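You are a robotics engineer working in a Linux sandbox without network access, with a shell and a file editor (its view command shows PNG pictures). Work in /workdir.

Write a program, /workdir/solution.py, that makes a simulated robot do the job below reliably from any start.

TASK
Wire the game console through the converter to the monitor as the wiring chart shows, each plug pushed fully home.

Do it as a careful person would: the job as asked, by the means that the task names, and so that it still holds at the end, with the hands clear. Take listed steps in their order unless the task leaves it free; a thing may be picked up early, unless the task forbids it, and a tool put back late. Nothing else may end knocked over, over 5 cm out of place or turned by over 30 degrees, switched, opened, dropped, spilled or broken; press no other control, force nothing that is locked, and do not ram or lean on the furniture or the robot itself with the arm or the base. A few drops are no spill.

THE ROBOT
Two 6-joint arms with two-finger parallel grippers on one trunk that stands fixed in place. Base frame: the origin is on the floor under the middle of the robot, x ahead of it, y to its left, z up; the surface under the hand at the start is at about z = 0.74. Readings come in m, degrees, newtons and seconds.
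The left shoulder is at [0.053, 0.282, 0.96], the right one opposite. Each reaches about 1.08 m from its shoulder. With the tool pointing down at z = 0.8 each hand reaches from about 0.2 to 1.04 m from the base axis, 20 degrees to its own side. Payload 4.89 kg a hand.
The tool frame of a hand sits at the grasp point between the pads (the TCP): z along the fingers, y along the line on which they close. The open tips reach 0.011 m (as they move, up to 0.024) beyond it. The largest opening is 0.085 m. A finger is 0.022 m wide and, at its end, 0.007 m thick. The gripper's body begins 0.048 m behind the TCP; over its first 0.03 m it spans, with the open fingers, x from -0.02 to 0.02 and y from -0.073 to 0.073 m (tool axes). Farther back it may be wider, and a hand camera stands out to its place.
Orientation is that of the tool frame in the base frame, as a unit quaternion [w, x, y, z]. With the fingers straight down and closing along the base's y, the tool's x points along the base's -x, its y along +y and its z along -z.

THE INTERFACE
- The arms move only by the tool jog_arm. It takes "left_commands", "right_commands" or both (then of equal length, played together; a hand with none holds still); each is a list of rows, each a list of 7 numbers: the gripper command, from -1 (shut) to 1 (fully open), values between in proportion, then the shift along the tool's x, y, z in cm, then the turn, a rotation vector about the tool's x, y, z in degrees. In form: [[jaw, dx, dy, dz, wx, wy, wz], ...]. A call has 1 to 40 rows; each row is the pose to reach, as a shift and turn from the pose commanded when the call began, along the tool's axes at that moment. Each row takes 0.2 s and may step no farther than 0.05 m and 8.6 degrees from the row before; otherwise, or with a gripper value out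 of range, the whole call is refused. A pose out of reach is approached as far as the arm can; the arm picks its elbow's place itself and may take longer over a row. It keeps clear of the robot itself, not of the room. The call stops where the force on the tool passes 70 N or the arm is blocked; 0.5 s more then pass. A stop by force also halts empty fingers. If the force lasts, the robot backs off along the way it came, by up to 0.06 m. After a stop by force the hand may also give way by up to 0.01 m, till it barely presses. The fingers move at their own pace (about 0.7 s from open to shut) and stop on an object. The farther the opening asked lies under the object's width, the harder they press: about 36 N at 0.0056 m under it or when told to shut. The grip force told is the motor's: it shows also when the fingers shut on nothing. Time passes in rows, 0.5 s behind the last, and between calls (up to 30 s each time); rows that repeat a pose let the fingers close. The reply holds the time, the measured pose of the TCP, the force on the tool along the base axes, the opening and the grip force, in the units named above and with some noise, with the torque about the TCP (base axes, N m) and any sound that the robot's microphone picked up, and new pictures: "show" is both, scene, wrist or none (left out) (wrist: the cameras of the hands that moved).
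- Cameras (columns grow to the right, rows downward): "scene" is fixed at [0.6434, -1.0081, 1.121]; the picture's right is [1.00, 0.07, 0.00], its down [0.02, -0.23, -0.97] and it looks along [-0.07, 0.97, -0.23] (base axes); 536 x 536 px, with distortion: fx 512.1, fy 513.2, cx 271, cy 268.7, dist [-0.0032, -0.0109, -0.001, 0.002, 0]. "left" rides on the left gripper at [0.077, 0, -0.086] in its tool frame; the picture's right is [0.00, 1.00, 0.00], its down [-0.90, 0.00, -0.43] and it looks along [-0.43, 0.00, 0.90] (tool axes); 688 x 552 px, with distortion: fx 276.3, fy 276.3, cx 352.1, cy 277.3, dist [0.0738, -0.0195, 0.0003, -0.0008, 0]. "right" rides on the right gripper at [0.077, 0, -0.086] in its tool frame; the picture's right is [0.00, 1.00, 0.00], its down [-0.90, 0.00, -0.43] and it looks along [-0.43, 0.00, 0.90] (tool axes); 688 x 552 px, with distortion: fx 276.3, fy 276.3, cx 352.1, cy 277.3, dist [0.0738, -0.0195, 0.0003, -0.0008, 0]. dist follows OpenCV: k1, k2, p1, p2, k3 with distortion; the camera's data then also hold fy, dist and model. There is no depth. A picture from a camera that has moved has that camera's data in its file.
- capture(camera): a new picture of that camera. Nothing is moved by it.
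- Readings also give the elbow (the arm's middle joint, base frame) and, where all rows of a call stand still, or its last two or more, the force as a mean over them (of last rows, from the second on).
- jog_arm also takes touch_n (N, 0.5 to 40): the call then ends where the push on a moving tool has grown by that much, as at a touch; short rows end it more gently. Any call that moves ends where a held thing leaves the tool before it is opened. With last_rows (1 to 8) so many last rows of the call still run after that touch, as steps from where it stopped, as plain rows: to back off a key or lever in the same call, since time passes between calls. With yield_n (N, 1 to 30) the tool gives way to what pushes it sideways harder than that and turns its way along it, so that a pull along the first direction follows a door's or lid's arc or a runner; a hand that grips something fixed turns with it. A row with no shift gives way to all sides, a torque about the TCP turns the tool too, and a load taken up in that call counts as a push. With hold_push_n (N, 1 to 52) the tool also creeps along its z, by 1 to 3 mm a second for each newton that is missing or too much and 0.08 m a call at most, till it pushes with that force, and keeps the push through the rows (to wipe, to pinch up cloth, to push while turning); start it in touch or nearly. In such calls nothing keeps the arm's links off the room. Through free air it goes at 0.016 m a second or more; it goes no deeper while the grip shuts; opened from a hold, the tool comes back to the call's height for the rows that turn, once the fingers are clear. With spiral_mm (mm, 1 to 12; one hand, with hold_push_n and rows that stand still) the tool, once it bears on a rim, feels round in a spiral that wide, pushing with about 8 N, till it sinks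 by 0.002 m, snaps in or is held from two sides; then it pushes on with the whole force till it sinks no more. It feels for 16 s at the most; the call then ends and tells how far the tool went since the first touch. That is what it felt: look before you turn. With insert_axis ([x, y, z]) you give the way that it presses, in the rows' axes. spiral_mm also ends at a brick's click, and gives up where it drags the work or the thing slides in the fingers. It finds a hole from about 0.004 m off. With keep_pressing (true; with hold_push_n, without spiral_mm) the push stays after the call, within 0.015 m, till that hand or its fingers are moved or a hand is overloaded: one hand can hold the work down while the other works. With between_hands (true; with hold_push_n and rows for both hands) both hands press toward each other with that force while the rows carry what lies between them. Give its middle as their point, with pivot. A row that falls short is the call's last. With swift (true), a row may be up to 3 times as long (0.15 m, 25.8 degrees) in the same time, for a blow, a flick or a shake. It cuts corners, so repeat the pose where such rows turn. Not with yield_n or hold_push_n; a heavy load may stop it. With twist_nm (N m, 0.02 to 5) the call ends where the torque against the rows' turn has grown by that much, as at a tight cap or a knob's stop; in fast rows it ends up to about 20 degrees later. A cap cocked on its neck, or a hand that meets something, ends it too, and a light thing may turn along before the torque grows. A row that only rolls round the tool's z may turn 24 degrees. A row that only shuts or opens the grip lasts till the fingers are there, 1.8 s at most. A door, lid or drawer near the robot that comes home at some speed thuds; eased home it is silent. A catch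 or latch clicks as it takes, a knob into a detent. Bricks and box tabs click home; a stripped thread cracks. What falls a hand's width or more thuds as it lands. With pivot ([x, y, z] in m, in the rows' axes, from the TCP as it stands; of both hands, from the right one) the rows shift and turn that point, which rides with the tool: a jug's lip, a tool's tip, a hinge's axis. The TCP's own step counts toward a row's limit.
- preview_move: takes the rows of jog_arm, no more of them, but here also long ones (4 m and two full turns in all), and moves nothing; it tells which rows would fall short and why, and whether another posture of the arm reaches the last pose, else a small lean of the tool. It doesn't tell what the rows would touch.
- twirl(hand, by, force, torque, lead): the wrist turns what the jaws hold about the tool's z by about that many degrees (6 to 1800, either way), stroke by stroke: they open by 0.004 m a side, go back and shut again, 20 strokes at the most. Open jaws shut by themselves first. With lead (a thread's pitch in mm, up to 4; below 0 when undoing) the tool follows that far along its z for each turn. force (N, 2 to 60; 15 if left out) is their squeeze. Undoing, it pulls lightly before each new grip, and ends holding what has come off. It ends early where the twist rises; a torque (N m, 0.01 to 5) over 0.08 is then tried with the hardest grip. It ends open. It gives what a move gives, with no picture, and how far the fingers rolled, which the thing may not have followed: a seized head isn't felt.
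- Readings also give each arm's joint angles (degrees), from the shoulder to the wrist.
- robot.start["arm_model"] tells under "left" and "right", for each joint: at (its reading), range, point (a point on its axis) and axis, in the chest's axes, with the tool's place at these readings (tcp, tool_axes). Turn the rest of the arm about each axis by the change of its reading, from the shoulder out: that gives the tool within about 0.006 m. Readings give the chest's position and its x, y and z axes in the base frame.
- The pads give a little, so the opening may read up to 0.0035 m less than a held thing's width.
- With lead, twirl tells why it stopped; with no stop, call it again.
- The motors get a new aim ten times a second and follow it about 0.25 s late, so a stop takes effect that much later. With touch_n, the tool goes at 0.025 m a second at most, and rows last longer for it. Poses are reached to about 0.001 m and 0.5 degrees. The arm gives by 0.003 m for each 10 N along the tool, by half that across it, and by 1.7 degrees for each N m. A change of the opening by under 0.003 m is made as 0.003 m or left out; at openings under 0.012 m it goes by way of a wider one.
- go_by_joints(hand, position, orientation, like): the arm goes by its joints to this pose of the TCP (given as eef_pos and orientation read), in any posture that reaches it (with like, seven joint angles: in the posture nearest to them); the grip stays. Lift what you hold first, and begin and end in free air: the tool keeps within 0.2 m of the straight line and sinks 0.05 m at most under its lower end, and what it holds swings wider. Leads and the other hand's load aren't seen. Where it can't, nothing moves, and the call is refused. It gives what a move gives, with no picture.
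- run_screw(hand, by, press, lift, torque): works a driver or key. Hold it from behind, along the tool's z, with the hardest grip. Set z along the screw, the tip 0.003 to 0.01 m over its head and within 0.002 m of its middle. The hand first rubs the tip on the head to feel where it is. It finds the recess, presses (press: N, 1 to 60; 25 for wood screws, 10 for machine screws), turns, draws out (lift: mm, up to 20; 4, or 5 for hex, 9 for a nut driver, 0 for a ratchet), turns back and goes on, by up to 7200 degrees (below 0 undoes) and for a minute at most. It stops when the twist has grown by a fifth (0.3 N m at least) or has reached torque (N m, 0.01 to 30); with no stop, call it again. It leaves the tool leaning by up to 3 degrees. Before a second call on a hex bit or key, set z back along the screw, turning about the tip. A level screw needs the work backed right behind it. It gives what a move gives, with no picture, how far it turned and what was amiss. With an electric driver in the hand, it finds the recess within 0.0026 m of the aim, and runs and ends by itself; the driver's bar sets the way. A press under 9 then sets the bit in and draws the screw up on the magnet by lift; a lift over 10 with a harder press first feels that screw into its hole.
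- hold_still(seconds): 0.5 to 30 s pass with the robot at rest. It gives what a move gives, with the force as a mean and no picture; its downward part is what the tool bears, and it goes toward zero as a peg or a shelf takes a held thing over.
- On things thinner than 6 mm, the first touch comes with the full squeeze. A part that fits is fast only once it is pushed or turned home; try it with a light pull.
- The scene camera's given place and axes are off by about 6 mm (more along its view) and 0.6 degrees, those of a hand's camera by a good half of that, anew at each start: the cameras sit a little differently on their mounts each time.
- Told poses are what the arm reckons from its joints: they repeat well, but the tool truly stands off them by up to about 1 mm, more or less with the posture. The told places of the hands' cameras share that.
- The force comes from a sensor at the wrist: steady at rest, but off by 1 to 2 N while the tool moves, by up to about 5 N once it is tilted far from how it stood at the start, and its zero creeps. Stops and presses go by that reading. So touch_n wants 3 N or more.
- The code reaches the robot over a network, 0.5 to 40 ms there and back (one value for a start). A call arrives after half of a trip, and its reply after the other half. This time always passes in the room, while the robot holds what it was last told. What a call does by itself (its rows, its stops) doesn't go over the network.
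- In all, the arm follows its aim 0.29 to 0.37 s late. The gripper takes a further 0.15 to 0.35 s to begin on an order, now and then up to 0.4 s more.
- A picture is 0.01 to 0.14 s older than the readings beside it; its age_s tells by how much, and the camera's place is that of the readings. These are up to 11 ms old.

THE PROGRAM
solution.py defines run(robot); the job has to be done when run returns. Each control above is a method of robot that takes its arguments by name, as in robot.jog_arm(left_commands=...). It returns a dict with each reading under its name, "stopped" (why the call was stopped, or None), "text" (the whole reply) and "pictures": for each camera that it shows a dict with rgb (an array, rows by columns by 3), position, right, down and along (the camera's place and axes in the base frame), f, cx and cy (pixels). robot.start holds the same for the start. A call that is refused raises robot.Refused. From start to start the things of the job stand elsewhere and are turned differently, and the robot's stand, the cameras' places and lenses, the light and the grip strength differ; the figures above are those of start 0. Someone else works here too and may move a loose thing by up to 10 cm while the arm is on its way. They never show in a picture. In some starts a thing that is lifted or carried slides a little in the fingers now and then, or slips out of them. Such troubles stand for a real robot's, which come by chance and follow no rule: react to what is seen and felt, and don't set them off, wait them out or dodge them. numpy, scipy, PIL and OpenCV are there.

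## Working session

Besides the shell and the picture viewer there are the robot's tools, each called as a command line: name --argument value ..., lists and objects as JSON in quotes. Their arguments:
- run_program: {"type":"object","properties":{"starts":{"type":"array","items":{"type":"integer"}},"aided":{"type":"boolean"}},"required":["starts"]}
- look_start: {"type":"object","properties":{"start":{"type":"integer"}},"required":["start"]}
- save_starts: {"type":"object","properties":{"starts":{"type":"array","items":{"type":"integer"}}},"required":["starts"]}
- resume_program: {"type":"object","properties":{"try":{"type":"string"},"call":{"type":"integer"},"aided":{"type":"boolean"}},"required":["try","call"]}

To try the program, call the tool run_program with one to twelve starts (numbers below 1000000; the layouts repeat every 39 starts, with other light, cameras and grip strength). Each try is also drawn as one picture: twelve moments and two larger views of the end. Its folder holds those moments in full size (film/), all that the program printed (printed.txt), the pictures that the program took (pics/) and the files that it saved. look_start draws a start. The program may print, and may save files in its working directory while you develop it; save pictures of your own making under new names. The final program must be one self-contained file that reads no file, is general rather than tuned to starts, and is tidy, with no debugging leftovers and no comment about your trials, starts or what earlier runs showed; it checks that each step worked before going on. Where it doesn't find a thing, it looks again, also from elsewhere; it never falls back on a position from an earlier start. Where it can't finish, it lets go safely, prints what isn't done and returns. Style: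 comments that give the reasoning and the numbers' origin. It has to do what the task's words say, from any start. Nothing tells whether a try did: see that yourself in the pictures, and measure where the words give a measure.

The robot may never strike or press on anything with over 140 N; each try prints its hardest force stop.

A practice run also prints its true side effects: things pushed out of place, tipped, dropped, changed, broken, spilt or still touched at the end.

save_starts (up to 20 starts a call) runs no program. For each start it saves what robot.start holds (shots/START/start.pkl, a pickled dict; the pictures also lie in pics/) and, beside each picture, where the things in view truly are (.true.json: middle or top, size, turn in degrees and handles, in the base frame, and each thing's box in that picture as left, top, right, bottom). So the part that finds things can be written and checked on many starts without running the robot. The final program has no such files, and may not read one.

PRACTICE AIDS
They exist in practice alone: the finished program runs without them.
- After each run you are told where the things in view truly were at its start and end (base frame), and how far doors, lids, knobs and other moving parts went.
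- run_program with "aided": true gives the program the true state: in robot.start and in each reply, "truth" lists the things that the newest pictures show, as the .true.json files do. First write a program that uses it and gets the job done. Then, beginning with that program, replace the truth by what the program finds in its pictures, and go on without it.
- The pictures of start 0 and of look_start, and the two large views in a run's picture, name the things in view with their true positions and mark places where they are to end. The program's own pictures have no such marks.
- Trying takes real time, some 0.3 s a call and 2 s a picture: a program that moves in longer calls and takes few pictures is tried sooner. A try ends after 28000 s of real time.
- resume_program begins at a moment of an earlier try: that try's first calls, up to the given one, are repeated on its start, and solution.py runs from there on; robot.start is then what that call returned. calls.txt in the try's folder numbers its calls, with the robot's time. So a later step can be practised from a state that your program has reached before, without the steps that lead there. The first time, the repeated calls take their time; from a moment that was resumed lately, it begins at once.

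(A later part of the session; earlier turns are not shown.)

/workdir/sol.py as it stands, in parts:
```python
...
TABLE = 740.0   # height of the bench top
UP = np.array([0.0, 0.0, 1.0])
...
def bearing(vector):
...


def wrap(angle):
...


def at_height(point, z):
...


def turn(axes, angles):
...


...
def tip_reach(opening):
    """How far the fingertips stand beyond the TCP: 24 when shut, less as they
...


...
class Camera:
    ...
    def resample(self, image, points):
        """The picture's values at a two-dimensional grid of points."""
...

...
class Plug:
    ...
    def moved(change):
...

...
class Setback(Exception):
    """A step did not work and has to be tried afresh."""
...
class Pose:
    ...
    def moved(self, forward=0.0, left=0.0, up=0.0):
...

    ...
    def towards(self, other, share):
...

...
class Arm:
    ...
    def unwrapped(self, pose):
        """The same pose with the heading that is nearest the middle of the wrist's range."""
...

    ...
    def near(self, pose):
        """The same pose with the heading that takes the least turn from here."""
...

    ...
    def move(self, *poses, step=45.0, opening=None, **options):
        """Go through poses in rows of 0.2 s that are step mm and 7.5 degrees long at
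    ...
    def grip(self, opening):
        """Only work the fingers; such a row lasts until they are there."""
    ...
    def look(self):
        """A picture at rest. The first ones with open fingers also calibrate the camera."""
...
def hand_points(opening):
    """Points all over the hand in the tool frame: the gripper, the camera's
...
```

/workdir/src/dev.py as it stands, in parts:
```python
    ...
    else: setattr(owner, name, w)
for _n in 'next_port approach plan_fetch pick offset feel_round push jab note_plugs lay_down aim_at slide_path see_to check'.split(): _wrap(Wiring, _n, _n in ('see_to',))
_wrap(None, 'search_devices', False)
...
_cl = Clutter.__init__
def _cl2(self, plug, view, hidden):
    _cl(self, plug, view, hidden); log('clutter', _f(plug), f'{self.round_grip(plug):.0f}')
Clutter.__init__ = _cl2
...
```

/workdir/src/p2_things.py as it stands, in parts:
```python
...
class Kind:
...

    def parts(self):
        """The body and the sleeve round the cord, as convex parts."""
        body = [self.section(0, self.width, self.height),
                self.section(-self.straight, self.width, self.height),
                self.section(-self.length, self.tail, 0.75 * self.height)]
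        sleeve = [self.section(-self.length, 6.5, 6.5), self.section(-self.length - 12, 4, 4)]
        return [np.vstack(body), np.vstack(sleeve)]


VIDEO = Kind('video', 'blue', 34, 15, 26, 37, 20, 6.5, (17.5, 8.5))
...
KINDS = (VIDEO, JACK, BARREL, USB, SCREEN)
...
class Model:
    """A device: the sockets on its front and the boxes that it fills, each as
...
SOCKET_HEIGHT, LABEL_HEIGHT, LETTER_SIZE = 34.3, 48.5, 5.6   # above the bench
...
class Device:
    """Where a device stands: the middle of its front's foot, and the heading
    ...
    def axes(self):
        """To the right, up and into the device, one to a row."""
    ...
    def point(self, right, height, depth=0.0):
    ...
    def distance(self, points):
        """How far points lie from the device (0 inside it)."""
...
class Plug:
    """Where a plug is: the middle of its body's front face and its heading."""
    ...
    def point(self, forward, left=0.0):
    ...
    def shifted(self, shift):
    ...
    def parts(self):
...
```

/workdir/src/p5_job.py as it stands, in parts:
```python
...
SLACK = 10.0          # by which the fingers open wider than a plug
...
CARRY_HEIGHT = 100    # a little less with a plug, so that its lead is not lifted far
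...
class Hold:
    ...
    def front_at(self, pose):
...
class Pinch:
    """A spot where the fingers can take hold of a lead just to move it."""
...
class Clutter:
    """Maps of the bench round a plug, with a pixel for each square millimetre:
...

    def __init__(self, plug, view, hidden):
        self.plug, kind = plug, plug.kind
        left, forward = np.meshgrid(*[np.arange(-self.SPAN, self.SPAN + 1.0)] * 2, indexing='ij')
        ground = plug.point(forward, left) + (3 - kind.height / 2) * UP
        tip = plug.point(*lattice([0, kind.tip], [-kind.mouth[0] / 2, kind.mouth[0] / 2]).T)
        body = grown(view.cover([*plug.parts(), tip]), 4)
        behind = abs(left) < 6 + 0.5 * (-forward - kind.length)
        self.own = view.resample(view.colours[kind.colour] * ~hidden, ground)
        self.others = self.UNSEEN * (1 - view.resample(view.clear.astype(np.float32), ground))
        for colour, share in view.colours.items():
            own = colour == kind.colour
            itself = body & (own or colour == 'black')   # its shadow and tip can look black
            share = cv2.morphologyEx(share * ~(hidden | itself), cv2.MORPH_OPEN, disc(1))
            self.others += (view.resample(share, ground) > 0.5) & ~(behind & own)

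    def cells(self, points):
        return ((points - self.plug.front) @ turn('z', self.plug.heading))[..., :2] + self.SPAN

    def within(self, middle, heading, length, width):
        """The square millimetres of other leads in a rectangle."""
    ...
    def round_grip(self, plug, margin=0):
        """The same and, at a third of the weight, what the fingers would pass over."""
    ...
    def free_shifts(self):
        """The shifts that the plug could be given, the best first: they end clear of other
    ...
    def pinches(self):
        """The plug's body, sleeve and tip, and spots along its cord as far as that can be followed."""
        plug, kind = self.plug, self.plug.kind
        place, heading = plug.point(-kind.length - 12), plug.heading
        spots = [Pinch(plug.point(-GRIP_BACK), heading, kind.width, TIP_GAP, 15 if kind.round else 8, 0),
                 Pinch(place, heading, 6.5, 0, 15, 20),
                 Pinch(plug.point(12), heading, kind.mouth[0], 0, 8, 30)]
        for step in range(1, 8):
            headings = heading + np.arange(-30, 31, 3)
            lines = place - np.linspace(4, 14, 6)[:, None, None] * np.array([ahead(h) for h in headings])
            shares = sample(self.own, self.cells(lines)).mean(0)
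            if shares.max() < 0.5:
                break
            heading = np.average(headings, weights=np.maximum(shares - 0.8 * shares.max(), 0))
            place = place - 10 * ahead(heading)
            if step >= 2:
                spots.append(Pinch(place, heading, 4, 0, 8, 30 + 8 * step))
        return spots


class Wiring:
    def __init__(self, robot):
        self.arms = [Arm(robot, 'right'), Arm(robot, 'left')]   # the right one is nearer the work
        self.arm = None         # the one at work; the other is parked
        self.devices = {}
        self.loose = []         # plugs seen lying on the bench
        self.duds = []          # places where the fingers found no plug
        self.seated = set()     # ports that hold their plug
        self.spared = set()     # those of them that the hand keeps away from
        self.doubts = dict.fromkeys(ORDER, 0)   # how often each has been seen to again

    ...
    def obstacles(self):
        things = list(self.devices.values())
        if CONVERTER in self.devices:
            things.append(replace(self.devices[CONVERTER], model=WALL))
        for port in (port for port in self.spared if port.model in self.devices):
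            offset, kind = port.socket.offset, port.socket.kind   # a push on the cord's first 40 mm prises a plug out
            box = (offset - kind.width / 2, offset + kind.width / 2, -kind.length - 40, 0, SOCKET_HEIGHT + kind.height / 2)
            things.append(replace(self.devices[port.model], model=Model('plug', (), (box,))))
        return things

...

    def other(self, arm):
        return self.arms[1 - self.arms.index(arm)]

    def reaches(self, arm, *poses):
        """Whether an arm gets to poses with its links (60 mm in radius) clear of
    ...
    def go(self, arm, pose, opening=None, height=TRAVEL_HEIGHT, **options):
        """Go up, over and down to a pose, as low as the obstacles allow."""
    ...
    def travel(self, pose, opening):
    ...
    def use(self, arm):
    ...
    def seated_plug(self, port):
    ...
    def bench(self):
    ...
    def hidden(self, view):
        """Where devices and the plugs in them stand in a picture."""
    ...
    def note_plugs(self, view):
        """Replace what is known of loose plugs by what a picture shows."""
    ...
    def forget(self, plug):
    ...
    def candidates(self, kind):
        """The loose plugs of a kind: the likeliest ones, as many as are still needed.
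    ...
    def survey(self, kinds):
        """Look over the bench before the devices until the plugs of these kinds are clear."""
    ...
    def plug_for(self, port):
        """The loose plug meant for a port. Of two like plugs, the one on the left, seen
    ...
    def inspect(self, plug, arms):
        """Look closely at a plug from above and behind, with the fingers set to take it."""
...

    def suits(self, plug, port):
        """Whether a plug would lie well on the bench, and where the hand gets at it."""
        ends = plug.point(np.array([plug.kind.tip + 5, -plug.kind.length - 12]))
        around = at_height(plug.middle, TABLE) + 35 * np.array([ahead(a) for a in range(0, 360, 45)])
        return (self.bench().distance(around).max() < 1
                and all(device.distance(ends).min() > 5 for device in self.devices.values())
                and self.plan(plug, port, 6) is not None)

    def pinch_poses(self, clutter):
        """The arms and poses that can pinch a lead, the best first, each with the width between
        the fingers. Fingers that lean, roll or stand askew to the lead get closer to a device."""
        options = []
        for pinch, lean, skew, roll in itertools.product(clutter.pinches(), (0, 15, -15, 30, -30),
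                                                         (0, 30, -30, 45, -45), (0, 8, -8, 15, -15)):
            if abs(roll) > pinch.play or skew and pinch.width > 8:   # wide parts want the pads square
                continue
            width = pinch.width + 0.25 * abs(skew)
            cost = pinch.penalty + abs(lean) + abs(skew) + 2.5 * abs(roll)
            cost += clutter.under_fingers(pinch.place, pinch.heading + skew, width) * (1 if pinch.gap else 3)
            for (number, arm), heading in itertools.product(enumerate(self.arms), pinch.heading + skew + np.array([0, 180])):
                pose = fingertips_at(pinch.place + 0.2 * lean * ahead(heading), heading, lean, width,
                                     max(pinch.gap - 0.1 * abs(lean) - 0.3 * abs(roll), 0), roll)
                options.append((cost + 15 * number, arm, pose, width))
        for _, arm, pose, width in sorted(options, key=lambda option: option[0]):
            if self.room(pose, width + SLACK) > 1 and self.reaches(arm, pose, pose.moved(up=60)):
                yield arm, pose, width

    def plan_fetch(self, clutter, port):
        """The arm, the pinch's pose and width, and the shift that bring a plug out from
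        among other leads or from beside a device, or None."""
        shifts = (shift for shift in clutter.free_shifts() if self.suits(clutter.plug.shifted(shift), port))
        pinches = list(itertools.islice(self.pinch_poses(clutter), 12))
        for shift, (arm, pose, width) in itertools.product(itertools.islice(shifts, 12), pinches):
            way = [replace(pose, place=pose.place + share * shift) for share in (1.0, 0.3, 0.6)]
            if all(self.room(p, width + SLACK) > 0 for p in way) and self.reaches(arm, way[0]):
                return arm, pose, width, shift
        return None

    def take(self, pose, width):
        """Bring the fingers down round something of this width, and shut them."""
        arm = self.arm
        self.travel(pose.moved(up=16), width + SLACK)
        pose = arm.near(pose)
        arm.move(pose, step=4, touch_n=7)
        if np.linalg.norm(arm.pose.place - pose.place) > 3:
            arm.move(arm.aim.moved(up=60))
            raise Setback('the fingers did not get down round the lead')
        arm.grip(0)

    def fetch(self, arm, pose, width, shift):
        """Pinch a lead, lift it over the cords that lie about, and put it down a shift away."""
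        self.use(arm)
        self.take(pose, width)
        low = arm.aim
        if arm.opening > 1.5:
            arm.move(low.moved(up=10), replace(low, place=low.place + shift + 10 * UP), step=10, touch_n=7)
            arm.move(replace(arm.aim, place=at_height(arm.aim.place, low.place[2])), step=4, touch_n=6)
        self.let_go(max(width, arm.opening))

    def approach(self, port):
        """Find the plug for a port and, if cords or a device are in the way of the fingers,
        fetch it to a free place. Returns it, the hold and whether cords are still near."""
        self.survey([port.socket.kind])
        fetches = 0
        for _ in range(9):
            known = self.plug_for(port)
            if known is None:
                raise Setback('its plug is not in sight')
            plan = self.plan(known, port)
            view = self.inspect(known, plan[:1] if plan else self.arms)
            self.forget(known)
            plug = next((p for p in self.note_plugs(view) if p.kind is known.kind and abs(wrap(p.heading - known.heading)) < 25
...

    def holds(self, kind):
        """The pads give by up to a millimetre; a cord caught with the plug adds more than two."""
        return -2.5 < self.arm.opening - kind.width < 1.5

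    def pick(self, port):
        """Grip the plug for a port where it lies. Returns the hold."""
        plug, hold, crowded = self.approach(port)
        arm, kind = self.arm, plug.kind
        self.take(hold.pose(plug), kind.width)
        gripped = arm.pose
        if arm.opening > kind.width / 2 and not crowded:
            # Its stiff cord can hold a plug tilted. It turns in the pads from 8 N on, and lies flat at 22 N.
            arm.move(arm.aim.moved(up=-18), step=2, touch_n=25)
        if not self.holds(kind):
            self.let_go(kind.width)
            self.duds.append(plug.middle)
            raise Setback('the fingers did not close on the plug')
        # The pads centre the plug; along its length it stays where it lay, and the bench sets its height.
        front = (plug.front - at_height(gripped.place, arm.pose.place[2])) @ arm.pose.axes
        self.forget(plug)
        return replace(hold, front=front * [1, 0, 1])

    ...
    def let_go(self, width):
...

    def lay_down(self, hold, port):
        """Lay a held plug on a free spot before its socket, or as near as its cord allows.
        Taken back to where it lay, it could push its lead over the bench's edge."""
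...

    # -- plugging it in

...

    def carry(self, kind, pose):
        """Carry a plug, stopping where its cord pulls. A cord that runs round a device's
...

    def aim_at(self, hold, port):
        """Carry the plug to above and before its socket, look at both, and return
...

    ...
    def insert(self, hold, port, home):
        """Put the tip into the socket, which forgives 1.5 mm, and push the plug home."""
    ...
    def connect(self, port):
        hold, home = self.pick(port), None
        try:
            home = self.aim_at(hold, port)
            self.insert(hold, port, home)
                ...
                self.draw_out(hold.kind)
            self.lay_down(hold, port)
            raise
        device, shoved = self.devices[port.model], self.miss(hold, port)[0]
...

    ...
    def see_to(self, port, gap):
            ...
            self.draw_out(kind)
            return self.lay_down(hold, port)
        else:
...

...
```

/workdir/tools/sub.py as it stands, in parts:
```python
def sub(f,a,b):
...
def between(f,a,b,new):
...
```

```bash
cd /workdir && cp -r src src_024 && cat > /tmp/e1.py <<'EOF'
import sys; sys.path.insert(0,'/workdir/tools')
from sub import *
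f='p5_job.py'
sub('p2_things.py','''    def parts(self):
        return [self.front + part @ turn('z', self.heading).T for part in self.kind.parts()]
''','''    def parts(self):
        return [self.front + part @ turn('z', self.heading).T for part in self.kind.parts()]

    def solid(self, cord=0.0):
        """An obstacle, from the bench up, that holds the body and some of the cord."""
        kind, foot = self.kind, at_height(self.front, TABLE)
        box = (-kind.width / 2, kind.width / 2, -kind.length - cord, 0, self.front[2] - TABLE + kind.height / 2)
        return Device(Model('plug', (), (box,)), foot, self.heading)
''')
between(f,"        for port in (port for port in self.spared if port.model in self.devices):","    def other(self, arm):",'''        # A push on the first 40 mm of its cord prises a plug out of its socket.
        return things + [self.seated_plug(port).solid(40) for port in self.spared if port.model in self.devices]

    def room(self, pose, opening, *more):
        """The least distance between the hand and an obstacle."""
        points = pose.place + hand_points(round(opening)) @ pose.axes.T
        return min((thing.distance(points).min() for thing in [*self.obstacles(), *more]), default=np.inf)

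''')
sub(f,"    def __init__(self, plug, view, hidden):\n        self.plug, kind","    def __init__(self, plug, view, hidden, neighbours):\n        self.plug, kind")
sub(f,'''            self.others += (view.resample(share, ground) > 0.5) & ~(behind & own)
''','''            self.others += (view.resample(share, ground) > 0.5) & ~(behind & own)
        for other in neighbours:   # plugs stand three times as high as cords
            length, tip, width = other.kind.length, other.kind.tip, other.kind.width
            corners = other.point([-length, tip, tip, -length], np.array([1, 1, -1, -1]) * width / 2)
            cv2.fillConvexPoly(self.others, self.cells(corners).round().astype(np.int32), 3.0)
''')
sub(f,"plug.point(-kind.length - 12), plug.heading\n","plug.point(-kind.length - 14), plug.heading\n")
sub(f,"Pinch(plug.point(12), heading","Pinch(plug.point(13), heading")
sub(f,'''        self.duds = []          # places where the fingers found no plug
''','''        self.duds = []          # places where the fingers found no plug
        self.snags = []         # and where they did not get down
''')
sub(f,'''    def suits(self, plug, port):''','''    def clutter(self, plug, view):
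        neighbours = [other for kind in KINDS for other in self.candidates(kind) if other.score > 0.66 and other is not plug]
        return Clutter(plug, view, self.hidden(view), neighbours)

    def suits(self, plug, port):''')
sub(f,'''            for (number, arm), heading in itertools''','''            cost += 50 * sum(np.linalg.norm((snag - pinch.place)[:2]) < 12 for snag in self.snags)
            for (number, arm), heading in itertools''')
sub(f,'''            if self.room(pose, width + SLACK) > 1 and self.reaches(arm, pose, pose.moved(up=60)):''',
'''            if self.room(pose, width + SLACK, clutter.plug.solid()) > 1 and self.reaches(arm, pose, pose.moved(up=60)):''')
between(f,"        shifts = (shift for shift in clutter.free_shifts() if self.suits(clutter.plug.shifted(shift), port))","    def holds(self, kind):",'''        pinches = list(itertools.islice(self.pinch_poses(clutter), 12))
        shifts = (shift for shift in clutter.free_shifts() if self.suits(clutter.plug.shifted(shift), port))
        for shift in itertools.islice(shifts, 12):
            # Where the plug is hard to get at, it goes further if it can, as its cord will pull it back.
            further = shift * (1 + 20 / np.linalg.norm(shift))
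            extend = not self.suits(clutter.plug, port) and self.suits(clutter.plug.shifted(further), port)
            for goal, (arm, pose, width) in itertools.product([further] * extend + [shift], pinches):
                way = [replace(pose, place=pose.place + share * goal) for share in (1.0, 0.3, 0.6)]
                if all(self.room(p, width + SLACK) > 0 for p in way) and self.reaches(arm, way[0]):
                    return arm, pose, width, goal
        return None

    def take(self, pose, width):
        """Bring the fingers down round something of this width, and shut them.
        Returns False if they landed on something."""
        arm = self.arm
        self.travel(pose.moved(up=16), width + SLACK)
        pose = arm.near(pose)
        arm.move(pose, step=4, touch_n=7)
        if np.linalg.norm(arm.pose.place - pose.place) > 3:
            arm.move(arm.aim.moved(up=60))
            self.snags.append(pose.place + tip_reach(width) * pose.axes[:, 2])
            return False
        arm.grip(0)
        return True

    def fetch(self, plug, arm, pose, width, shift):
        """Pinch a lead, lift it over the cords that lie about, and put it down a shift away."""
        self.use(arm)
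        if not self.take(pose, width):
            return
        low = arm.aim
        if arm.opening > 1.5:
            arm.move(low.moved(up=10), replace(low, place=low.place + shift + 10 * UP), step=10, touch_n=7)
            arm.move(replace(arm.aim, place=at_height(arm.aim.place, low.place[2])), step=4, touch_n=6)
            self.forget(plug)
            self.loose.append(plug.shifted((arm.aim.place - low.place) * [1, 1, 0]))
        self.let_go(max(width, arm.opening))

    def approach(self, port):
        """Find the plug for a port and, if cords or a device are in the way of the fingers,
        fetch it to a free place. Returns it, the hold and whether cords are still near."""
        self.survey([port.socket.kind])
        fetches = 0
        for _ in range(9):
            known = self.plug_for(port)
            if known is None:
                raise Setback('its plug is not in sight')
            plan = self.plan(known, port)
            view = self.inspect(known, plan[:1] if plan else self.arms)
            self.forget(known)
            plug = next((p for p in self.note_plugs(view) if p.kind is known.kind and abs(wrap(p.heading - known.heading)) < 25
                         and np.linalg.norm(p.middle - known.middle) < 20), None)
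            if plug is None:
                continue
            plan, clutter = self.plan(plug, port), self.clutter(plug, view)
            # A few millimetres of cord under the plug count, or a whole width under a finger.
            # The fingers usually pass over the latter, so it is not worth many fetches.
            crowding = clutter.round_grip(plug) / 13
            fetch = self.plan_fetch(clutter, port) if not plan or fetches < min(crowding - 1, 3) else None
            if fetch:
                self.fetch(plug, *fetch)
                fetches += 1
            elif not plan:
                raise Setback('the hand cannot get at its plug')
            elif plan[0] is self.arm:
                return plug, plan[1], crowding > 1
        raise Setback('its plug does not come to lie free')

''')
sub(f,'''        self.take(hold.pose(plug), kind.width)
        gripped''','''        if not self.take(hold.pose(plug), kind.width):
            raise Setback('the fingers did not get down round the plug')
        gripped''')
between(f,"    def lay_down(self, hold, port):","    # -- plugging it in",'''    def lay_down(self, hold, port, taken):
        """Lay a held plug on a free spot, turned as in the pose that it was taken in, so that
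        its cord is not left twisted. All the way back, it could push its lead off the bench."""
        arm, kind = self.arm, hold.kind
        if arm.opening > 2:
            poses = (replace(taken, place=at_height(arm.aim.towards(taken, share).place, taken.place[2] + 70))
                     for share in (0.35, 0.6, 0.8))
            above = next((p for p in poses if self.room(p, kind.width) > 20 and self.reaches(arm, p)), taken.moved(up=70))
            with contextlib.suppress(Setback):
                self.go(arm, above, height=CARRY_HEIGHT, touch_n=10)
            view = arm.look()
            below = Plug(kind, at_height(hold.front_at(arm.pose), TABLE + kind.height / 2), arm.pose.heading, 1.0)
            places = (below.shifted(shift) for shift in self.clutter(below, view).free_shifts())
            plug = next((p for p in places if self.suits(p, port) and self.reaches(arm, hold.pose(p))), below)
            grasp = hold.pose(plug)
            with contextlib.suppress(Setback):
                self.go(arm, grasp.moved(up=25), height=CARRY_HEIGHT, touch_n=10)
            arm.move(replace(arm.aim, place=at_height(arm.aim.place, grasp.place[2])), step=4, touch_n=6)
            self.loose.append(plug)
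        self.let_go(kind.width)

''')
between(f,"    def carry(self, kind, pose):","    def aim_at(self, hold, port):",'''    def free_cord(self):
        """Draw out a taut cord. One that runs round a device's foot gives at 10 to 14 N, half of what
        shifts the device. The plug is first turned into line, or the pull would prise it from the pads."""
        arm = self.arm
        in_line = arm.unwrapped(replace(arm.aim, heading=bearing(-arm.force)))
        for length in (70, 40):
            way = [arm.aim.towards(in_line, share) for share in (0.3, 0.6, 1)] + [in_line.moved(length)]
            if all(self.room(p, arm.opening) > 8 for p in way) and self.reaches(arm, *way):
                if arm.move(in_line, touch_n=8):
                    arm.move(way[-1], touch_n=16 - min(np.linalg.norm(arm.force), 10))
                return

    def carry(self, kind, pose):
        """Carry a plug, stopping where its cord pulls."""
        for attempt in range(3):
            if attempt and np.linalg.norm(self.arm.force[:2]) > 2:
                self.free_cord()
            arrived = self.go(self.arm, pose, height=CARRY_HEIGHT, touch_n=7 + 2 * attempt)
            if not self.holds(kind):
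                raise Setback('the plug slipped in the fingers')
            if arrived:
                return
        raise Setback('the cord is caught')

''')
sub(f,'''        hold, home = self.pick(port), None
        try:''','''        hold, home = self.pick(port), None
        taken = self.arm.aim
        try:''')
sub(f,'''            self.lay_down(hold, port)
            raise''','''            self.lay_down(hold, port, taken)
            raise''')
sub(f,"return self.lay_down(hold, port)","return self.lay_down(hold, port, home.moved(-110, 0, -SOCKET_HEIGHT))")
sub('dev.py','''def _cl2(self, plug, view, hidden):
    _cl(self, plug, view, hidden)''','''def _cl2(self, plug, *a):
    _cl(self, plug, *a)''')
sub('dev.py',"'next_port approach","'free_cord next_port approach")
sub('dev.py',"slide_path see_to","slide_path see_to")
EOF
python /tmp/e1.py && sed -i "s/elif t.startswith('jab'): out/elif t.startswith('free_cord'): out.append('freecord')\n        elif t.startswith('jab'): out/" sm && ./build.sh src/dev.py && python -c "import sol" && sed -n 295,316p src/p5_job.py; cat tools/t19.py | head -30
```

```text
        score becomes 0, and it is looked for afresh before the next step."""
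        hidden = self.behind_devices(view, model) | grown(view.cover(held), 5)
        device = fit_device(view, hidden, self.devices[model], self.taken()[model])
        if device.score < 0.8:
            device = search_devices(view, hidden, [model], device.origin, 130,
                                    device.heading + np.arange(-30, 31, 2), self.taken())[model]
            if device.score < 0.88 or device.shown < 0.45:
                device = replace(self.devices[model], score=0.0)
        self.devices[model] = device
        return device.score > 0

    def access(self, monitor):
        """How far the converter stands from the hand and the cord at the
        monitor's nearest socket."""
        socket = monitor.model.sockets[0]
        home = Hold.planned(socket.kind, 0).pose(Plug(socket.kind, monitor.mouth(socket), monitor.heading))
        hand = hand_points(round(socket.kind.width + SLACK)) @ home.axes.T
        cord = monitor.point(socket.offset - 4, SOCKET_HEIGHT, np.arange(-80, 0, 10))
        points = np.vstack([home.place + hand, home.moved(-socket.kind.tip - 12).place + hand, cord])
        return self.devices[CONVERTER].distance(points).min()

    def slide_path(self):
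from ds import *
import time
class R: start=None
bad=0
for s in range(39):
    R.start=load(f'shots/{s}/start.pkl'); t=time.time()
    try:
        W=Wiring(R)
    except Exception as e:
        print(s,'init',repr(e)); continue
    out=[]
    for a in W.arms:
        t=time.time()
        pose=a.unwrapped(a.parked); ok=None
        for level, shift in lattice([270,320,370, 290], [0, 40, 80]):
            start, end = (a.eased(p.at_least(level), shift) for p in (a.aim, pose))
            way = [start.towards(end, share) for share in np.linspace(0, 1, 15)]
            if W.reaches(a,*way): ok=(level,shift);break
        out.append((a.side,ok,np.round(a.parked.place).tolist(),round(a.parked.heading),round(time.time()-t,2)))
    if s<4 or any(o[1]!=(270,0) for o in out): print(s,out)
```

```bash
cd /workdir && cat > /tmp/e2.py <<'EOF'
import sys; sys.path.insert(0,'/workdir/tools')
from sub import *
f='p5_job.py'
sub(f,'''        for shift in itertools.islice(shifts, 12):
            # Where the plug is hard to get at, it goes further if it can, as its cord will pull it back.
            further = shift * (1 + 20 / np.linalg.norm(shift))
            extend = not self.suits(clutter.plug, port) and self.suits(clutter.plug.shifted(further), port)
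            for goal, (arm, pose, width) in itertools.product([further] * extend + [shift], pinches):
''','''        awkward = not self.suits(clutter.plug, port)
        for shift in itertools.islice(shifts, 12):
            further = shift * (1 + 20 / np.linalg.norm(shift))   # the cord will pull it back a little
            goals = [further, shift] if awkward and self.suits(clutter.plug.shifted(further), port) else [shift]
            for goal, (arm, pose, width) in itertools.product(goals, pinches):
''')
EOF
python /tmp/e2.py && ./build.sh src/dev.py && python -c "import sol"
```

```text
(no output)
```

run_program --starts '[108,112,115,78,105,53,44,63]'

```text
start 108: the program ran to its end; ended at 518 s after 225 calls; force stops 0; side effects: none; picture: runs/028_start108/film.png
truly, at the start (base frame, m): video lead middle [0.45, -0.056, 0.742]; video lead plug middle [0.414, -0.191, 0.747], turned 178.0 degrees; video lead plug middle [0.478, -0.193, 0.747], turned 178.0 degrees; sound lead middle [0.226, -0.311, 0.737]; sound lead plug middle [0.263, -0.529, 0.746], turned -162.0 degrees; sound lead plug middle [0.307, -0.52, 0.746], turned -160.0 degrees; power lead middle [0.442, -0.477, 0.742]; power lead plug middle [0.365, -0.376, 0.746], turned 27.0 degrees; power lead plug middle [0.404, -0.356, 0.745], turned 27.0 degrees; screen lead middle [0.638, -0.663, 0.742]; screen lead plug middle [0.543, -0.557, 0.745], turned 33.0 degrees; screen lead plug middle [0.58, -0.533, 0.745], turned 33.0 degrees; rig monitor middle [0.717, -0.524, 0.852], turned -91.0 degrees; game console middle [0.649, -0.163, 0.774], turned -96.0 degrees; light switch rocker middle [0.834, -0.25, 1.193], turned to 7.0 degrees (shut -7.0, open 7.0)
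truly, at the end (base frame, m): video lead middle [0.363, -0.26, 0.753]; video lead plug middle [0.492, -0.326, 0.774], turned -90.0 degrees; video lead plug middle [0.5, -0.205, 0.774], turned -96.0 degrees; sound lead middle [0.43, -0.436, 0.753]; sound lead plug middle [0.659, -0.671, 0.774], turned -85.0 degrees; sound lead plug middle [0.513, -0.142, 0.774], turned -95.0 degrees; power lead middle [0.469, -0.488, 0.756]; power lead plug middle [0.496, -0.382, 0.774], turned -90.0 degrees; power lead plug middle [0.639, -0.504, 0.774], turned -84.0 degrees; screen lead middle [0.462, -0.568, 0.752]; screen lead plug middle [0.496, -0.43, 0.774], turned -90.0 degrees; screen lead plug middle [0.651, -0.615, 0.774], turned -84.0 degrees
truly, parts that move: light switch rocker turns from -7 (shut) to 7 (open) degrees: 7 at the start, 7 to 7 on the way, 7 at the end
t 518.5 seated 8

start 112: the program ran to its end; ended at 868 s after 352 calls; force stops 2, the hardest at 70 N; side effects: none; picture: runs/028_start112/film.png
truly, at the start (base frame, m): video lead middle [0.408, -0.073, 0.742]; video lead plug middle [0.41, -0.213, 0.747], turned -166.0 degrees; video lead plug middle [0.472, -0.198, 0.747], turned -166.0 degrees; sound lead middle [0.262, -0.119, 0.74]; sound lead plug middle [0.253, -0.342, 0.746], turned -177.0 degrees; sound lead plug middle [0.298, -0.34, 0.746], turned -177.0 degrees; power lead middle [0.473, -0.452, 0.742]; power lead plug middle [0.416, -0.348, 0.746], turned 9.0 degrees; power lead plug middle [0.454, -0.321, 0.745], turned 19.0 degrees; screen lead middle [0.462, -0.562, 0.743]; screen lead plug middle [0.412, -0.425, 0.745], turned 12.0 degrees; screen lead plug middle [0.461, -0.424, 0.745],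 turned 13.0 degrees; rig monitor middle [0.607, -0.611, 0.852], turned -92.0 degrees; game console middle [0.635, -0.16, 0.774], turned -90.0 degrees; light switch rocker middle [0.834, -0.25, 1.193], turned to 7.0 degrees (shut -7.0, open 7.0)
truly, at the end (base frame, m): video lead middle [0.419, -0.347, 0.763]; video lead plug middle [0.492, -0.326, 0.774], turned -90.0 degrees; video lead plug middle [0.492, -0.216, 0.774], turned -90.0 degrees; sound lead middle [0.376, -0.423, 0.752]; sound lead plug middle [0.498, -0.152, 0.774], turned -90.0 degrees; sound lead plug middle [0.519, -0.693, 0.774], turned -92.0 degrees; power lead middle [0.398, -0.469, 0.756]; power lead plug middle [0.496, -0.382, 0.774], turned -90.0 degrees; power lead plug middle [0.521, -0.524, 0.774], turned -93.0 degrees; screen lead middle [0.429, -0.494, 0.76]; screen lead plug middle [0.372, -0.354, 0.75], turned -24.0 degrees; screen lead plug middle [0.518, -0.637, 0.774], turned -92.0 degrees
truly, parts that move: light switch rocker turns from -7 (shut) to 7 (open) degrees: 7 at the start, 7 to 7 on the way, 7 at the end
Not done: no plug in converter SCREEN OUT
t 867.8 seated 7

start 115: the program ran to its end; ended at 410 s after 169 calls; force stops 0; side effects: none; picture: runs/028_start115/film.png
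truly, at the start (base frame, m): video lead middle [0.33, -0.079, 0.742]; video lead plug middle [0.326, -0.219, 0.747], turned -168.0 degrees; video lead plug middle [0.389, -0.207, 0.747], turned -168.0 degrees; sound lead middle [0.269, -0.24, 0.742]; sound lead plug middle [0.265, -0.458, 0.746], turned 174.0 degrees; sound lead plug middle [0.308, -0.463, 0.746], turned 174.0 degrees; power lead middle [0.384, -0.439, 0.742]; power lead plug middle [0.377, -0.333, 0.746], turned 24.0 degrees; power lead plug middle [0.417, -0.316, 0.745], turned 24.0 degrees; screen lead middle [0.442, -0.627, 0.742]; screen lead plug middle [0.401, -0.491, 0.745], turned 8.0 degrees; screen lead plug middle [0.445, -0.485, 0.745], turned 8.0 degrees; rig monitor middle [0.573, -0.603, 0.852], turned -84.0 degrees; game console middle [0.642, -0.159, 0.774], turned -90.0 degrees; light switch rocker middle [0.834, -0.25, 1.193], turned to 7.0 degrees (shut -7.0, open 7.0)
truly, at the end (base frame, m): video lead middle [0.382, -0.323, 0.754]; video lead plug middle [0.492, -0.326, 0.774], turned -90.0 degrees; video lead plug middle [0.498, -0.216, 0.774], turned -90.0 degrees; sound lead middle [0.37, -0.435, 0.751]; sound lead plug middle [0.505, -0.152, 0.774], turned -89.0 degrees; sound lead plug middle [0.499, -0.696, 0.774], turned -84.0 degrees; power lead middle [0.391, -0.438, 0.764]; power lead plug middle [0.496, -0.382, 0.774], turned -90.0 degrees; power lead plug middle [0.477, -0.529, 0.774], turned -84.0 degrees; screen lead middle [0.445, -0.575, 0.758]; screen lead plug middle [0.496, -0.43, 0.774], turned -90.0 degrees; screen lead plug middle [0.49, -0.641, 0.774], turned -84.0 degrees
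truly, parts that move: light switch rocker turns from -7 (shut) to 7 (open) degrees: 7 at the start, 7 to 7 on the way, 7 at the end
t 410.1 seated 8

start 78: the program ran to its end; ended at 388 s after 158 calls; force stops 0; side effects: none; picture: runs/028_start78/film.png
truly, at the start (base frame, m): video lead middle [0.488, 0.18, 0.743]; video lead plug middle [0.479, 0.04, 0.747], turned -171.0 degrees; video lead plug middle [0.542, 0.05, 0.747], turned -171.0 degrees; sound lead middle [0.493, -0.089, 0.742]; sound lead plug middle [0.614, -0.259, 0.746], turned -162.0 degrees; sound lead plug middle [0.655, -0.246, 0.746], turned -162.0 degrees; power lead middle [0.688, -0.153, 0.742]; power lead plug middle [0.584, -0.095, 0.746], turned 65.0 degrees; power lead plug middle [0.603, -0.056, 0.745], turned 65.0 degrees; screen lead middle [0.818, -0.242, 0.742]; screen lead plug middle [0.724, -0.135, 0.745], turned 32.0 degrees; screen lead plug middle [0.762, -0.112, 0.745], turned 32.0 degrees; game console middle [0.602, 0.251, 0.774], turned -41.0 degrees; light switch rocker middle [0.837, 0.342, 1.193], turned to 7.0 degrees (shut -7.0, open 7.0); rig monitor middle [0.926, -0.088, 0.852], turned -52.0 degrees
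truly, at the end (base frame, m): video lead middle [0.532, 0.111, 0.755]; video lead plug middle [0.649, 0.046, 0.774], turned -45.0 degrees; video lead plug middle [0.578, 0.089, 0.773], turned -34.0 degrees; sound lead middle [0.618, -0.174, 0.749]; sound lead plug middle [0.911, -0.207, 0.774], turned -52.0 degrees; sound lead plug middle [0.529, 0.13, 0.774], turned -33.0 degrees; power lead middle [0.658, -0.112, 0.757]; power lead plug middle [0.691, 0.01, 0.774], turned -45.0 degrees; power lead plug middle [0.805, -0.076, 0.774], turned -52.0 degrees; screen lead middle [0.709, -0.187, 0.753]; screen lead plug middle [0.725, -0.024, 0.774], turned -45.0 degrees; screen lead plug middle [0.874, -0.164, 0.774], turned -52.0 degrees; door lever middle [0.573, 0.66, 1.021], turned to -0.0 degrees (shut 0.0, open 40.0); door middle [0.369, 0.864, 0.999], turned to 0.0 degrees (shut 0.0, open 100.0)
truly, parts that move: light switch rocker turns from -7 (shut) to 7 (open) degrees: 7 at the start, 7 to 7 on the way, 7 at the end; door lever turns from 0 (shut) to 40 (open) degrees: -0 at the start, -0 to -0 on the way, -0 at the end; door turns from 0 (shut) to 100 (open) degrees: 0 at the start, 0 to 0 on the way, 0 at the end
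t 387.7 seated 8

start 105: the program ran to its end; ended at 386 s after 160 calls; force stops 0; side effects: none; picture: runs/028_start105/film.png
truly, at the start (base frame, m): video lead middle [0.647, 0.132, 0.743]; video lead plug middle [0.644, -0.008, 0.747], turned -168.0 degrees; video lead plug middle [0.706, 0.005, 0.747], turned -168.0 degrees; sound lead middle [0.583, -0.051, 0.742]; sound lead plug middle [0.68, -0.252, 0.746], turned -148.0 degrees; sound lead plug middle [0.718, -0.229, 0.746], turned -148.0 degrees; power lead middle [0.747, -0.181, 0.743]; power lead plug middle [0.638, -0.117, 0.746], turned 51.0 degrees; power lead plug middle [0.666, -0.084, 0.745], turned 50.0 degrees; screen lead middle [0.913, -0.133, 0.742]; screen lead plug middle [0.775, -0.104, 0.745], turned 69.0 degrees; screen lead plug middle [0.79, -0.063, 0.745], turned 69.0 degrees; game console middle [0.73, 0.276, 0.774], turned -51.0 degrees; light switch rocker middle [0.908, 0.342, 1.193], turned to 7.0 degrees (shut -7.0, open 7.0); door lever middle [0.644, 0.66, 1.021], turned to -0.0 degrees (shut 0.0, open 40.0)
truly, at the end (base frame, m): video lead middle [0.636, 0.12, 0.751]; video lead plug middle [0.72, 0.046, 0.774], turned -45.0 degrees; video lead plug middle [0.655, 0.141, 0.774], turned -51.0 degrees; sound lead middle [0.69, -0.109, 0.75]; sound lead plug middle [1.001, -0.186, 0.774], turned -45.0 degrees; sound lead plug middle [0.619, 0.195, 0.774], turned -50.0 degrees; power lead middle [0.747, -0.122, 0.755]; power lead plug middle [0.762, 0.01, 0.774], turned -45.0 degrees; power lead plug middle [0.88, -0.069, 0.774], turned -45.0 degrees; screen lead middle [0.891, -0.125, 0.75]; screen lead plug middle [0.796, -0.024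, 0.774], turned -45.0 degrees; screen lead plug middle [0.96, -0.148, 0.774], turned -45.0 degrees; door middle [0.44, 0.864, 0.999], turned to 0.0 degrees (shut 0.0, open 100.0); door lever middle [0.644, 0.66, 1.021], turned to -0.0 degrees (shut 0.0, open 40.0)
truly, parts that move: light switch rocker turns from -7 (shut) to 7 (open) degrees: 7 at the start, 7 to 7 on the way, 7 at the end; door lever turns from 0 (shut) to 40 (open) degrees: -0 at the start, -0 to -0 on the way, -0 at the end; door turns from 0 (shut) to 100 (open) degrees: 0 at the start, 0 to 0 on the way, 0 at the end
t 385.5 seated 8

start 53: the program ran to its end; ended at 439 s after 184 calls; force stops 0; side effects: none; picture: runs/028_start53/film.png
truly, at the start (base frame, m): video lead middle [0.571, 0.33, 0.742]; video lead plug middle [0.553, 0.191, 0.747], turned -174.0 degrees; video lead plug middle [0.617, 0.197, 0.747], turned -174.0 degrees; sound lead middle [0.452, 0.262, 0.739]; sound lead plug middle [0.538, 0.056, 0.746], turned -151.0 degrees; sound lead plug middle [0.576, 0.077, 0.746], turned -151.0 degrees; power lead middle [0.642, -0.103, 0.742]; power lead plug middle [0.633, 0.024, 0.746], turned -6.0 degrees; power lead plug middle [0.676, 0.019, 0.745], turned -6.0 degrees; screen lead middle [0.782, -0.259, 0.742]; screen lead plug middle [0.712, -0.136, 0.745], turned 21.0 degrees; screen lead plug middle [0.753, -0.121, 0.745], turned 21.0 degrees; rig monitor middle [0.896, -0.099, 0.852], turned -109.0 degrees; game console middle [0.825, 0.232, 0.774], turned -93.0 degrees; door lever middle [1.072, 0.561, 1.021], turned to -0.0 degrees (shut 0.0, open 40.0)
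truly, at the end (base frame, m): video lead middle [0.551, 0.133, 0.754]; video lead plug middle [0.691, 0.074, 0.774], turned -90.0 degrees; video lead plug middle [0.678, 0.185, 0.774], turned -93.0 degrees; sound lead middle [0.549, -0.012, 0.752]; sound lead plug middle [0.753, -0.266, 0.774], turned -105.0 degrees; sound lead plug middle [0.688, 0.248, 0.774], turned -93.0 degrees; power lead middle [0.638, -0.073, 0.757]; power lead plug middle [0.696, 0.018, 0.774], turned -90.0 degrees; power lead plug middle [0.794, -0.103, 0.774], turned -105.0 degrees; screen lead middle [0.603, -0.134, 0.754]; screen lead plug middle [0.695, -0.03, 0.774], turned -90.0 degrees; screen lead plug middle [0.765, -0.212, 0.774], turned -105.0 degrees
truly, parts that move: door lever turns from 0 (shut) to 40 (open) degrees: -0 at the start, -0 to -0 on the way, -0 at the end; light switch rocker turns from -7 (shut) to 7 (open) degrees: 7 at the start, 7 to 7 on the way, 7 at the end
t 439.1 seated 8

start 44: the program ran to its end; ended at 413 s after 168 calls; force stops 0; side effects: none; picture: runs/028_start44/film.png
truly, at the start (base frame, m): video lead middle [0.517, 0.089, 0.743]; video lead plug middle [0.592, -0.029, 0.747], turned -135.0 degrees; video lead plug middle [0.637, 0.016, 0.747], turned -135.0 degrees; sound lead middle [0.51, -0.03, 0.742]; sound lead plug middle [0.626, -0.196, 0.746], turned -169.0 degrees; sound lead plug middle [0.669, -0.188, 0.746], turned -169.0 degrees; power lead middle [0.749, -0.145, 0.742]; power lead plug middle [0.672, -0.047, 0.746], turned 33.0 degrees; power lead plug middle [0.709, -0.023, 0.745], turned 33.0 degrees; screen lead middle [0.896, -0.226, 0.742]; screen lead plug middle [0.788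, -0.135, 0.745], turned 41.0 degrees; screen lead plug middle [0.821, -0.106, 0.745], turned 41.0 degrees; game console middle [0.709, 0.29, 0.774], turned -41.0 degrees; light switch rocker middle [0.908, 0.342, 1.193], turned to 7.0 degrees (shut -7.0, open 7.0)
truly, at the end (base frame, m): video lead middle [0.584, 0.013, 0.753]; video lead plug middle [0.72, 0.046, 0.774], turned -45.0 degrees; video lead plug middle [0.657, 0.146, 0.774], turned -41.0 degrees; sound lead middle [0.695, -0.111, 0.751]; sound lead plug middle [1.004, -0.162, 0.774], turned -63.0 degrees; sound lead plug middle [0.613, 0.193, 0.774], turned -41.0 degrees; power lead middle [0.781, -0.094, 0.759]; power lead plug middle [0.762, 0.01, 0.774], turned -45.0 degrees; power lead plug middle [0.924, -0.014, 0.774], turned -62.0 degrees; screen lead middle [0.811, -0.171, 0.753]; screen lead plug middle [0.796, -0.024, 0.774], turned -45.0 degrees; screen lead plug middle [0.976, -0.113, 0.774], turned -62.0 degrees; door lever middle [0.644, 0.66, 1.021], turned to -0.0 degrees (shut 0.0, open 40.0); door middle [0.44, 0.864, 0.999], turned to 0.0 degrees (shut 0.0, open 100.0)
truly, parts that move: light switch rocker turns from -7 (shut) to 7 (open) degrees: 7 at the start, 7 to 7 on the way, 7 at the end; door lever turns from 0 (shut) to 40 (open) degrees: -0 at the start, -0 to -0 on the way, -0 at the end; door turns from 0 (shut) to 100 (open) degrees: 0 at the start, 0 to 0 on the way, 0 at the end
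t 412.6 seated 8

start 63: the program ran to its end; ended at 367 s after 153 calls; force stops 0; side effects: none; picture: runs/028_start63/film.png
truly, at the start (base frame, m): video lead middle [0.441, 0.126, 0.743]; video lead plug middle [0.475, -0.01, 0.747], turned -153.0 degrees; video lead plug middle [0.532, 0.02, 0.747], turned -153.0 degrees; sound lead middle [0.485, -0.258, 0.598]; sound lead plug middle [0.604, -0.249, 0.747], turned -80.0 degrees; sound lead plug middle [0.59, -0.214, 0.747], turned -73.0 degrees; power lead middle [0.682, -0.187, 0.742]; power lead plug middle [0.578, -0.114, 0.746], turned 45.0 degrees; power lead plug middle [0.61, -0.083, 0.745], turned 45.0 degrees; screen lead middle [0.834, -0.213, 0.742]; screen lead plug middle [0.717, -0.133, 0.745], turned 46.0 degrees; screen lead plug middle [0.747, -0.101, 0.745], turned 46.0 degrees; game console middle [0.661, 0.29, 0.774], turned -43.0 degrees; light switch rocker middle [0.837, 0.342, 1.193], turned to 7.0 degrees (shut -7.0, open 7.0); door lever middle [0.573, 0.66, 1.021], turned to -0.0 degrees (shut 0.0, open 40.0)
truly, at the end (base frame, m): video lead middle [0.518, 0.021, 0.753]; video lead plug middle [0.649, 0.046, 0.774], turned -45.0 degrees; video lead plug middle [0.604, 0.147, 0.774], turned -43.0 degrees; sound lead middle [0.581, -0.101, 0.751]; sound lead plug middle [0.884, -0.188, 0.774], turned -75.0 degrees; sound lead plug middle [0.562, 0.195, 0.774], turned -43.0 degrees; power lead middle [0.7, -0.097, 0.758]; power lead plug middle [0.691, 0.01, 0.774], turned -45.0 degrees; power lead plug middle [0.839, -0.026, 0.774], turned -75.0 degrees; screen lead middle [0.708, -0.173, 0.752]; screen lead plug middle [0.725, -0.024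, 0.774], turned -45.0 degrees; screen lead plug middle [0.868, -0.134, 0.774], turned -75.0 degrees; door lever middle [0.573, 0.66, 1.021], turned to -0.0 degrees (shut 0.0, open 40.0); door middle [0.369, 0.864, 0.999], turned to 0.0 degrees (shut 0.0, open 100.0)
truly, parts that move: light switch rocker turns from -7 (shut) to 7 (open) degrees: 7 at the start, 7 to 7 on the way, 7 at the end; door lever turns from 0 (shut) to 40 (open) degrees: -0 at the start, -0 to -0 on the way, -0 at the end; door turns from 0 (shut) to 100 (open) degrees: 0 at the start, 0 to 0 on the way, 0 at the end
t 367.0 seated 8
```

```bash
cd /workdir; ./sm '028*'
```

```text
105(27):  |moni.SOUND |cons.VIDEO |cons.SOUND |conv.VIDEO |65 moni.INPUT v10 FETCH v11 |91 moni.5VOUT v15 c268 FETCH v16 |conv.5VIN |134 conv.SCREE v20 checkT
108(30):  |17 moni.SOUND v4 FETCH v5 v6 spiral@41! nosnap jabF jabF [plug did not go home] |moni.SOUND |moni.INPUT |91 cons.SOUND v15 FETCH v16 |moni.5VOUT |132 conv.VIDEO v20 c408 FETCH v21 |cons.VIDEO |173 conv.5VIN v26 v27 c22 FETCH v28 |199 conv.SCREE v30 checkT
112(34):  |5 moni.SOUND v2 FETCH v3 passed@21! passed@22! freecord [plug slipped in fingers] |31 moni.SOUND v6 v7 c33 FETCH v8 c28 FETCH v9 c21 |moni.5VOUT |conv.VIDEO |cons.VIDEO |112 cons.SOUND v18 [plug slipped in fingers] |cons.SOUND |144 moni.INPUT v24 FETCH v25 c40 FETCH v26 v27 v28 |183 conv.5VIN v30 c50 FETCH v31 |207 conv.SCREE [its plug is not in sight] +++++++++ |347 None. [no plug in converter SCREEN OUT]
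115(37):  |5 moni.SOUND v2 FETCH v3 |cons.VIDEO |cons.SOUND |conv.VIDEO |moni.INPUT |93 conv.5VIN v14 c35 FETCH v15 |conv.SCREE |134 moni.5VOUT v20 c147 FETCH v21 checkT
44(5): |0  SHORT@9! SHORT@10! [an arm did not get out of way] |moni.SOUND |cons.VIDEO |cons.SOUND |64 conv.VIDEO v9 c277 FETCH v10 |moni.INPUT |moni.5VOUT |conv.5VIN |133 conv.SCREE v18 c148 FETCH v19 checkT
53(14):  |moni.SOUND |cons.SOUND |cons.VIDEO |58 conv.VIDEO v9 c337 FETCH v10 |82 moni.5VOUT v12 FETCH v13 c48 FETCH v14 |conv.5VIN |conv.SCREE |147 moni.INPUT v20 v21 FETCH v22 checkT
63(24):  |moni.SOUND |cons.VIDEO |conv.VIDEO |cons.SOUND |moni.INPUT |moni.5VOUT |conv.5VIN |118 conv.SCREE v17 c220 FETCH v18 checkT
78(0):  |moni.SOUND |cons.SOUND |cons.VIDEO |50 conv.VIDEO v8 c352 FETCH v9 freecord |moni.INPUT |93 conv.SCREE v13 c35 FETCH v14 |moni.5VOUT |132 conv.5VIN v18 checkT
```

```bash
cd /workdir && ./lg 028_start112 12 31 190; echo; ./lg 028_start112 180 225 200 | grep -v "^\[[0-9]*\] [rl] [0-9]" | head -40; echo; ./lg 028_start44 3 13 230
```

```text
[12] r 4 T6 P[255,-294,768.1] h-88.2 l30.2 F [1,1,1.5] w 12.1 
[13] r 1 P[254,-294,768.2] h-88.2 l30.2 F [1,1,0.2] w 22.4 
[14] r 4 P[254,-291,828.3] h-88.2 l30.1 F [1,1,-0.3] w 22.4 
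[15] r 7 P[251,-285,858.0] h-87.9 l-0.2 F [0,0,-0.9] w 22.4 
[16] VIEW 3 inspect
[16] note_plugs -> (<video [415,-231.4] h-75 s0.93> <sound [251,-315.6] h-87 s0.92> <round power [415,-336.4] h100 s0.87> <flat power [451,-308.4] h108 s0.82> <screen [459,-411.4] h102 s0.80
[16] clutter <sound [251,-315.6] h-87 s0.92> 0
[16] approach -> (<sound [251,-315.6] h-87 s0.92> H(sound l30 [-12,0,32.7]) False)
[17] r 7 P[249,-289,784.2] h-86.9 l29.8 F [0,1,0.2] w 22.4 
[18] r 6 T7 P[249,-289,768.1] h-86.9 l29.8 F [1,1,0.7] w 22.4 
[19] r 1 P[249,-289,768.1] h-86.9 l29.8 F [1,1,0.6] w 12.1 
[20] r 10 T25 P[251,-284,768.8] h-87.1 l29.6 F [0,3,1.3] w 11.7 TOUCH
[20] pick -> H(sound l30 [-11,0,33.3])
[21] r 3 T7 P[250,-286,766.7] h-86.8 l29.8 F [1,2,0.4] w 11.7 the force on the tool passed its limit at 70 N (the readings are from 
[22] r 17 T7 P[251,-285,767.7] h-87.0 l29.6 F [-0,3,1.7] w 11.7 the force on the tool passed its limit at 70 N (the readings are from 
[22] free_cord -> None
[23] r 3 T9 P[250,-285,766.6] h-87.1 l29.6 F [1,1,1.0] w 11.7 TOUCH
[24] r 17 T9 P[467,-689,843.3] h-2.3 l29.8 F [0,1,-1.4] w 11.7 
[25] VIEW 4 aim_at
[25] offset -> (0.45 3.23 -0.57)
[26] r 14 T10 P[391,-547,838.1] h-86.9 l29.9 F [1,1,-0.2] w 11.7 
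[27] VIEW 5 lay_down
[27] clutter <sound [393,-574.3] h-87 s1.00> 0
[28] r 5 T10 P[372,-543,793.1] h-86.9 l29.9 F [1,1,-0.2] w 11.7 
[29] r 8 T6 P[372,-543,768.3] h-86.9 l29.9 F [1,1,0.1] w 11.7 
[30] r 1 P[372,-543,768.4] h-86.9 l29.9 F [1,1,0.3] w 21.1 
[31] r 4 P[371,-539,828.0] h-86.9 l29.9 F [1,1,-1.1] w 21.1 
[31] lay_down -> None
[31] PRINT monitor SOUND IN: the plug slipped in the fingers
[31] next_port -> monitor SOUND IN

[180] push -> True
[183] next_port -> converter 5 V IN
[185] VIEW 30 inspect
[185] note_plugs -> (<round power [431,-406.5] h96 s0.90>)
[185] clutter <round power [431,-406.5] h96 s0.90> 50
[185] plan_fetch -> (right P[432,-421,767.8] h96.0 l0.0 11.30 [-2,19,0.0])
[194] VIEW 31 inspect
[194] note_plugs -> (<round power [430,-391.6] h93 s0.92> <screen [380,-338.8] h79 s0.55> <screen [197,-264.9] h-107 s0.50>)
[194] clutter <round power [430,-391.6] h93 s0.92> 0
[194] approach -> (<round power [430,-391.6] h93 s0.92> H(round power l0 [-15,0,22.1]) False)
[198] pick -> H(round power l0 [-15,-0,21.6])
[201] VIEW 32 aim_at
[201] offset -> (0.48 -0.51 -0.55)
[201] refit <converter [510,-376.2] h-0.2 s0.94 v0.47> -> True <converter [509,-376.1] h0.2 s0.92 v0.69>
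[201] aim_at -> P[494,-381,795.9] h0.2 l0.0
[204] push -> True
[207] next_port -> converter SCREEN OUT
[209] VIEW 33 look_from
[209] note_plugs -> ()
[211] VIEW 34 look_from
[211] note_plugs -> ()
[213] VIEW 35 look_from
[213] note_plugs -> ()
[215] VIEW 36 look_from
[215] note_plugs -> ()
[217] VIEW 37 look_from
[217] note_plugs -> (<sound [369,-329.4] h65 s0.50>)
[219] VIEW 38 look_from
[219] note_plugs -> ()
[221] VIEW 39 look_from
[221] note_plugs -> ()
[221] PRINT converter SCREEN OUT: its plug is not in sight
[221] next_port -> converter SCREEN OUT
[223] VIEW 40 look_from
[223] note_plugs -> ()
[225] VIEW 41 look_from
[225] note_plugs -> ()

[3] VIEW 0 look_from
[3] search_devices -> <console [626,196.6] h48.8 s0.96 v1.00> <converter [767,24.0] h45.0 s0.95 v1.00> <monitor [953,-52.7] h19.2 s0.76 v0.78>
[3] search_devices -> <monitor [935,0.4] h19.8 s0.94 v0.59>
[3] slide_path -> (<monitor [935,0.4] h19.8 s0.94 v0.59> <monitor [972,-87.0] h27.3 s0.94 v0.59>)
[4] r 13 P[328,-528,1139.9] h-22.0 l-0.0 F [-0,0,0.7] w 85.2 
[5] l 19 P[943,154,855.0] h-73.0 l17.9 F [0,-0,1.3] w 70.4 
[6] l 8 T8 P[944,154,784.7] h-73.7 l17.9 F [0,-0,1.3] w 70.4 
[7] l 26 T38 P[950,121,784.5] h-69.8 l17.6 F [0,-0,1.3] w 70.4 TOUCH
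[8] l 4 P[944,135,865.3] h-70.4 l18.1 F [0,-0,0.7] w 70.4 
[9] l 1 P[331,525,1137.7] h20.4 l-0.1 F [0,-0,0.2] w 85.2 SHORT
[10] l 19 P[331,525,1137.7] h20.4 l-0.1 F [0,-0,0.2] w 85.2 SHORT
[10] PRINT Setback: an arm did not get out of the way
[10] slide_path -> (<monitor [944,-21.8] h22.8 s0.94 v0.59> <monitor [972,-87.0] h27.3 s0.94 v0.59>)
[11] l 19 P[944,131,857.4] h-70.4 l18.0 F [0,-0,1.2] w 70.4 
[12] l 9 T8 P[945,131,786.4] h-70.4 l18.2 F [0,-0,1.4] w 70.4 
[13] l 20 T38 P[967,60,787.7] h-65.7 l17.3 F [-19,-3,6.6] w 67.2 
```

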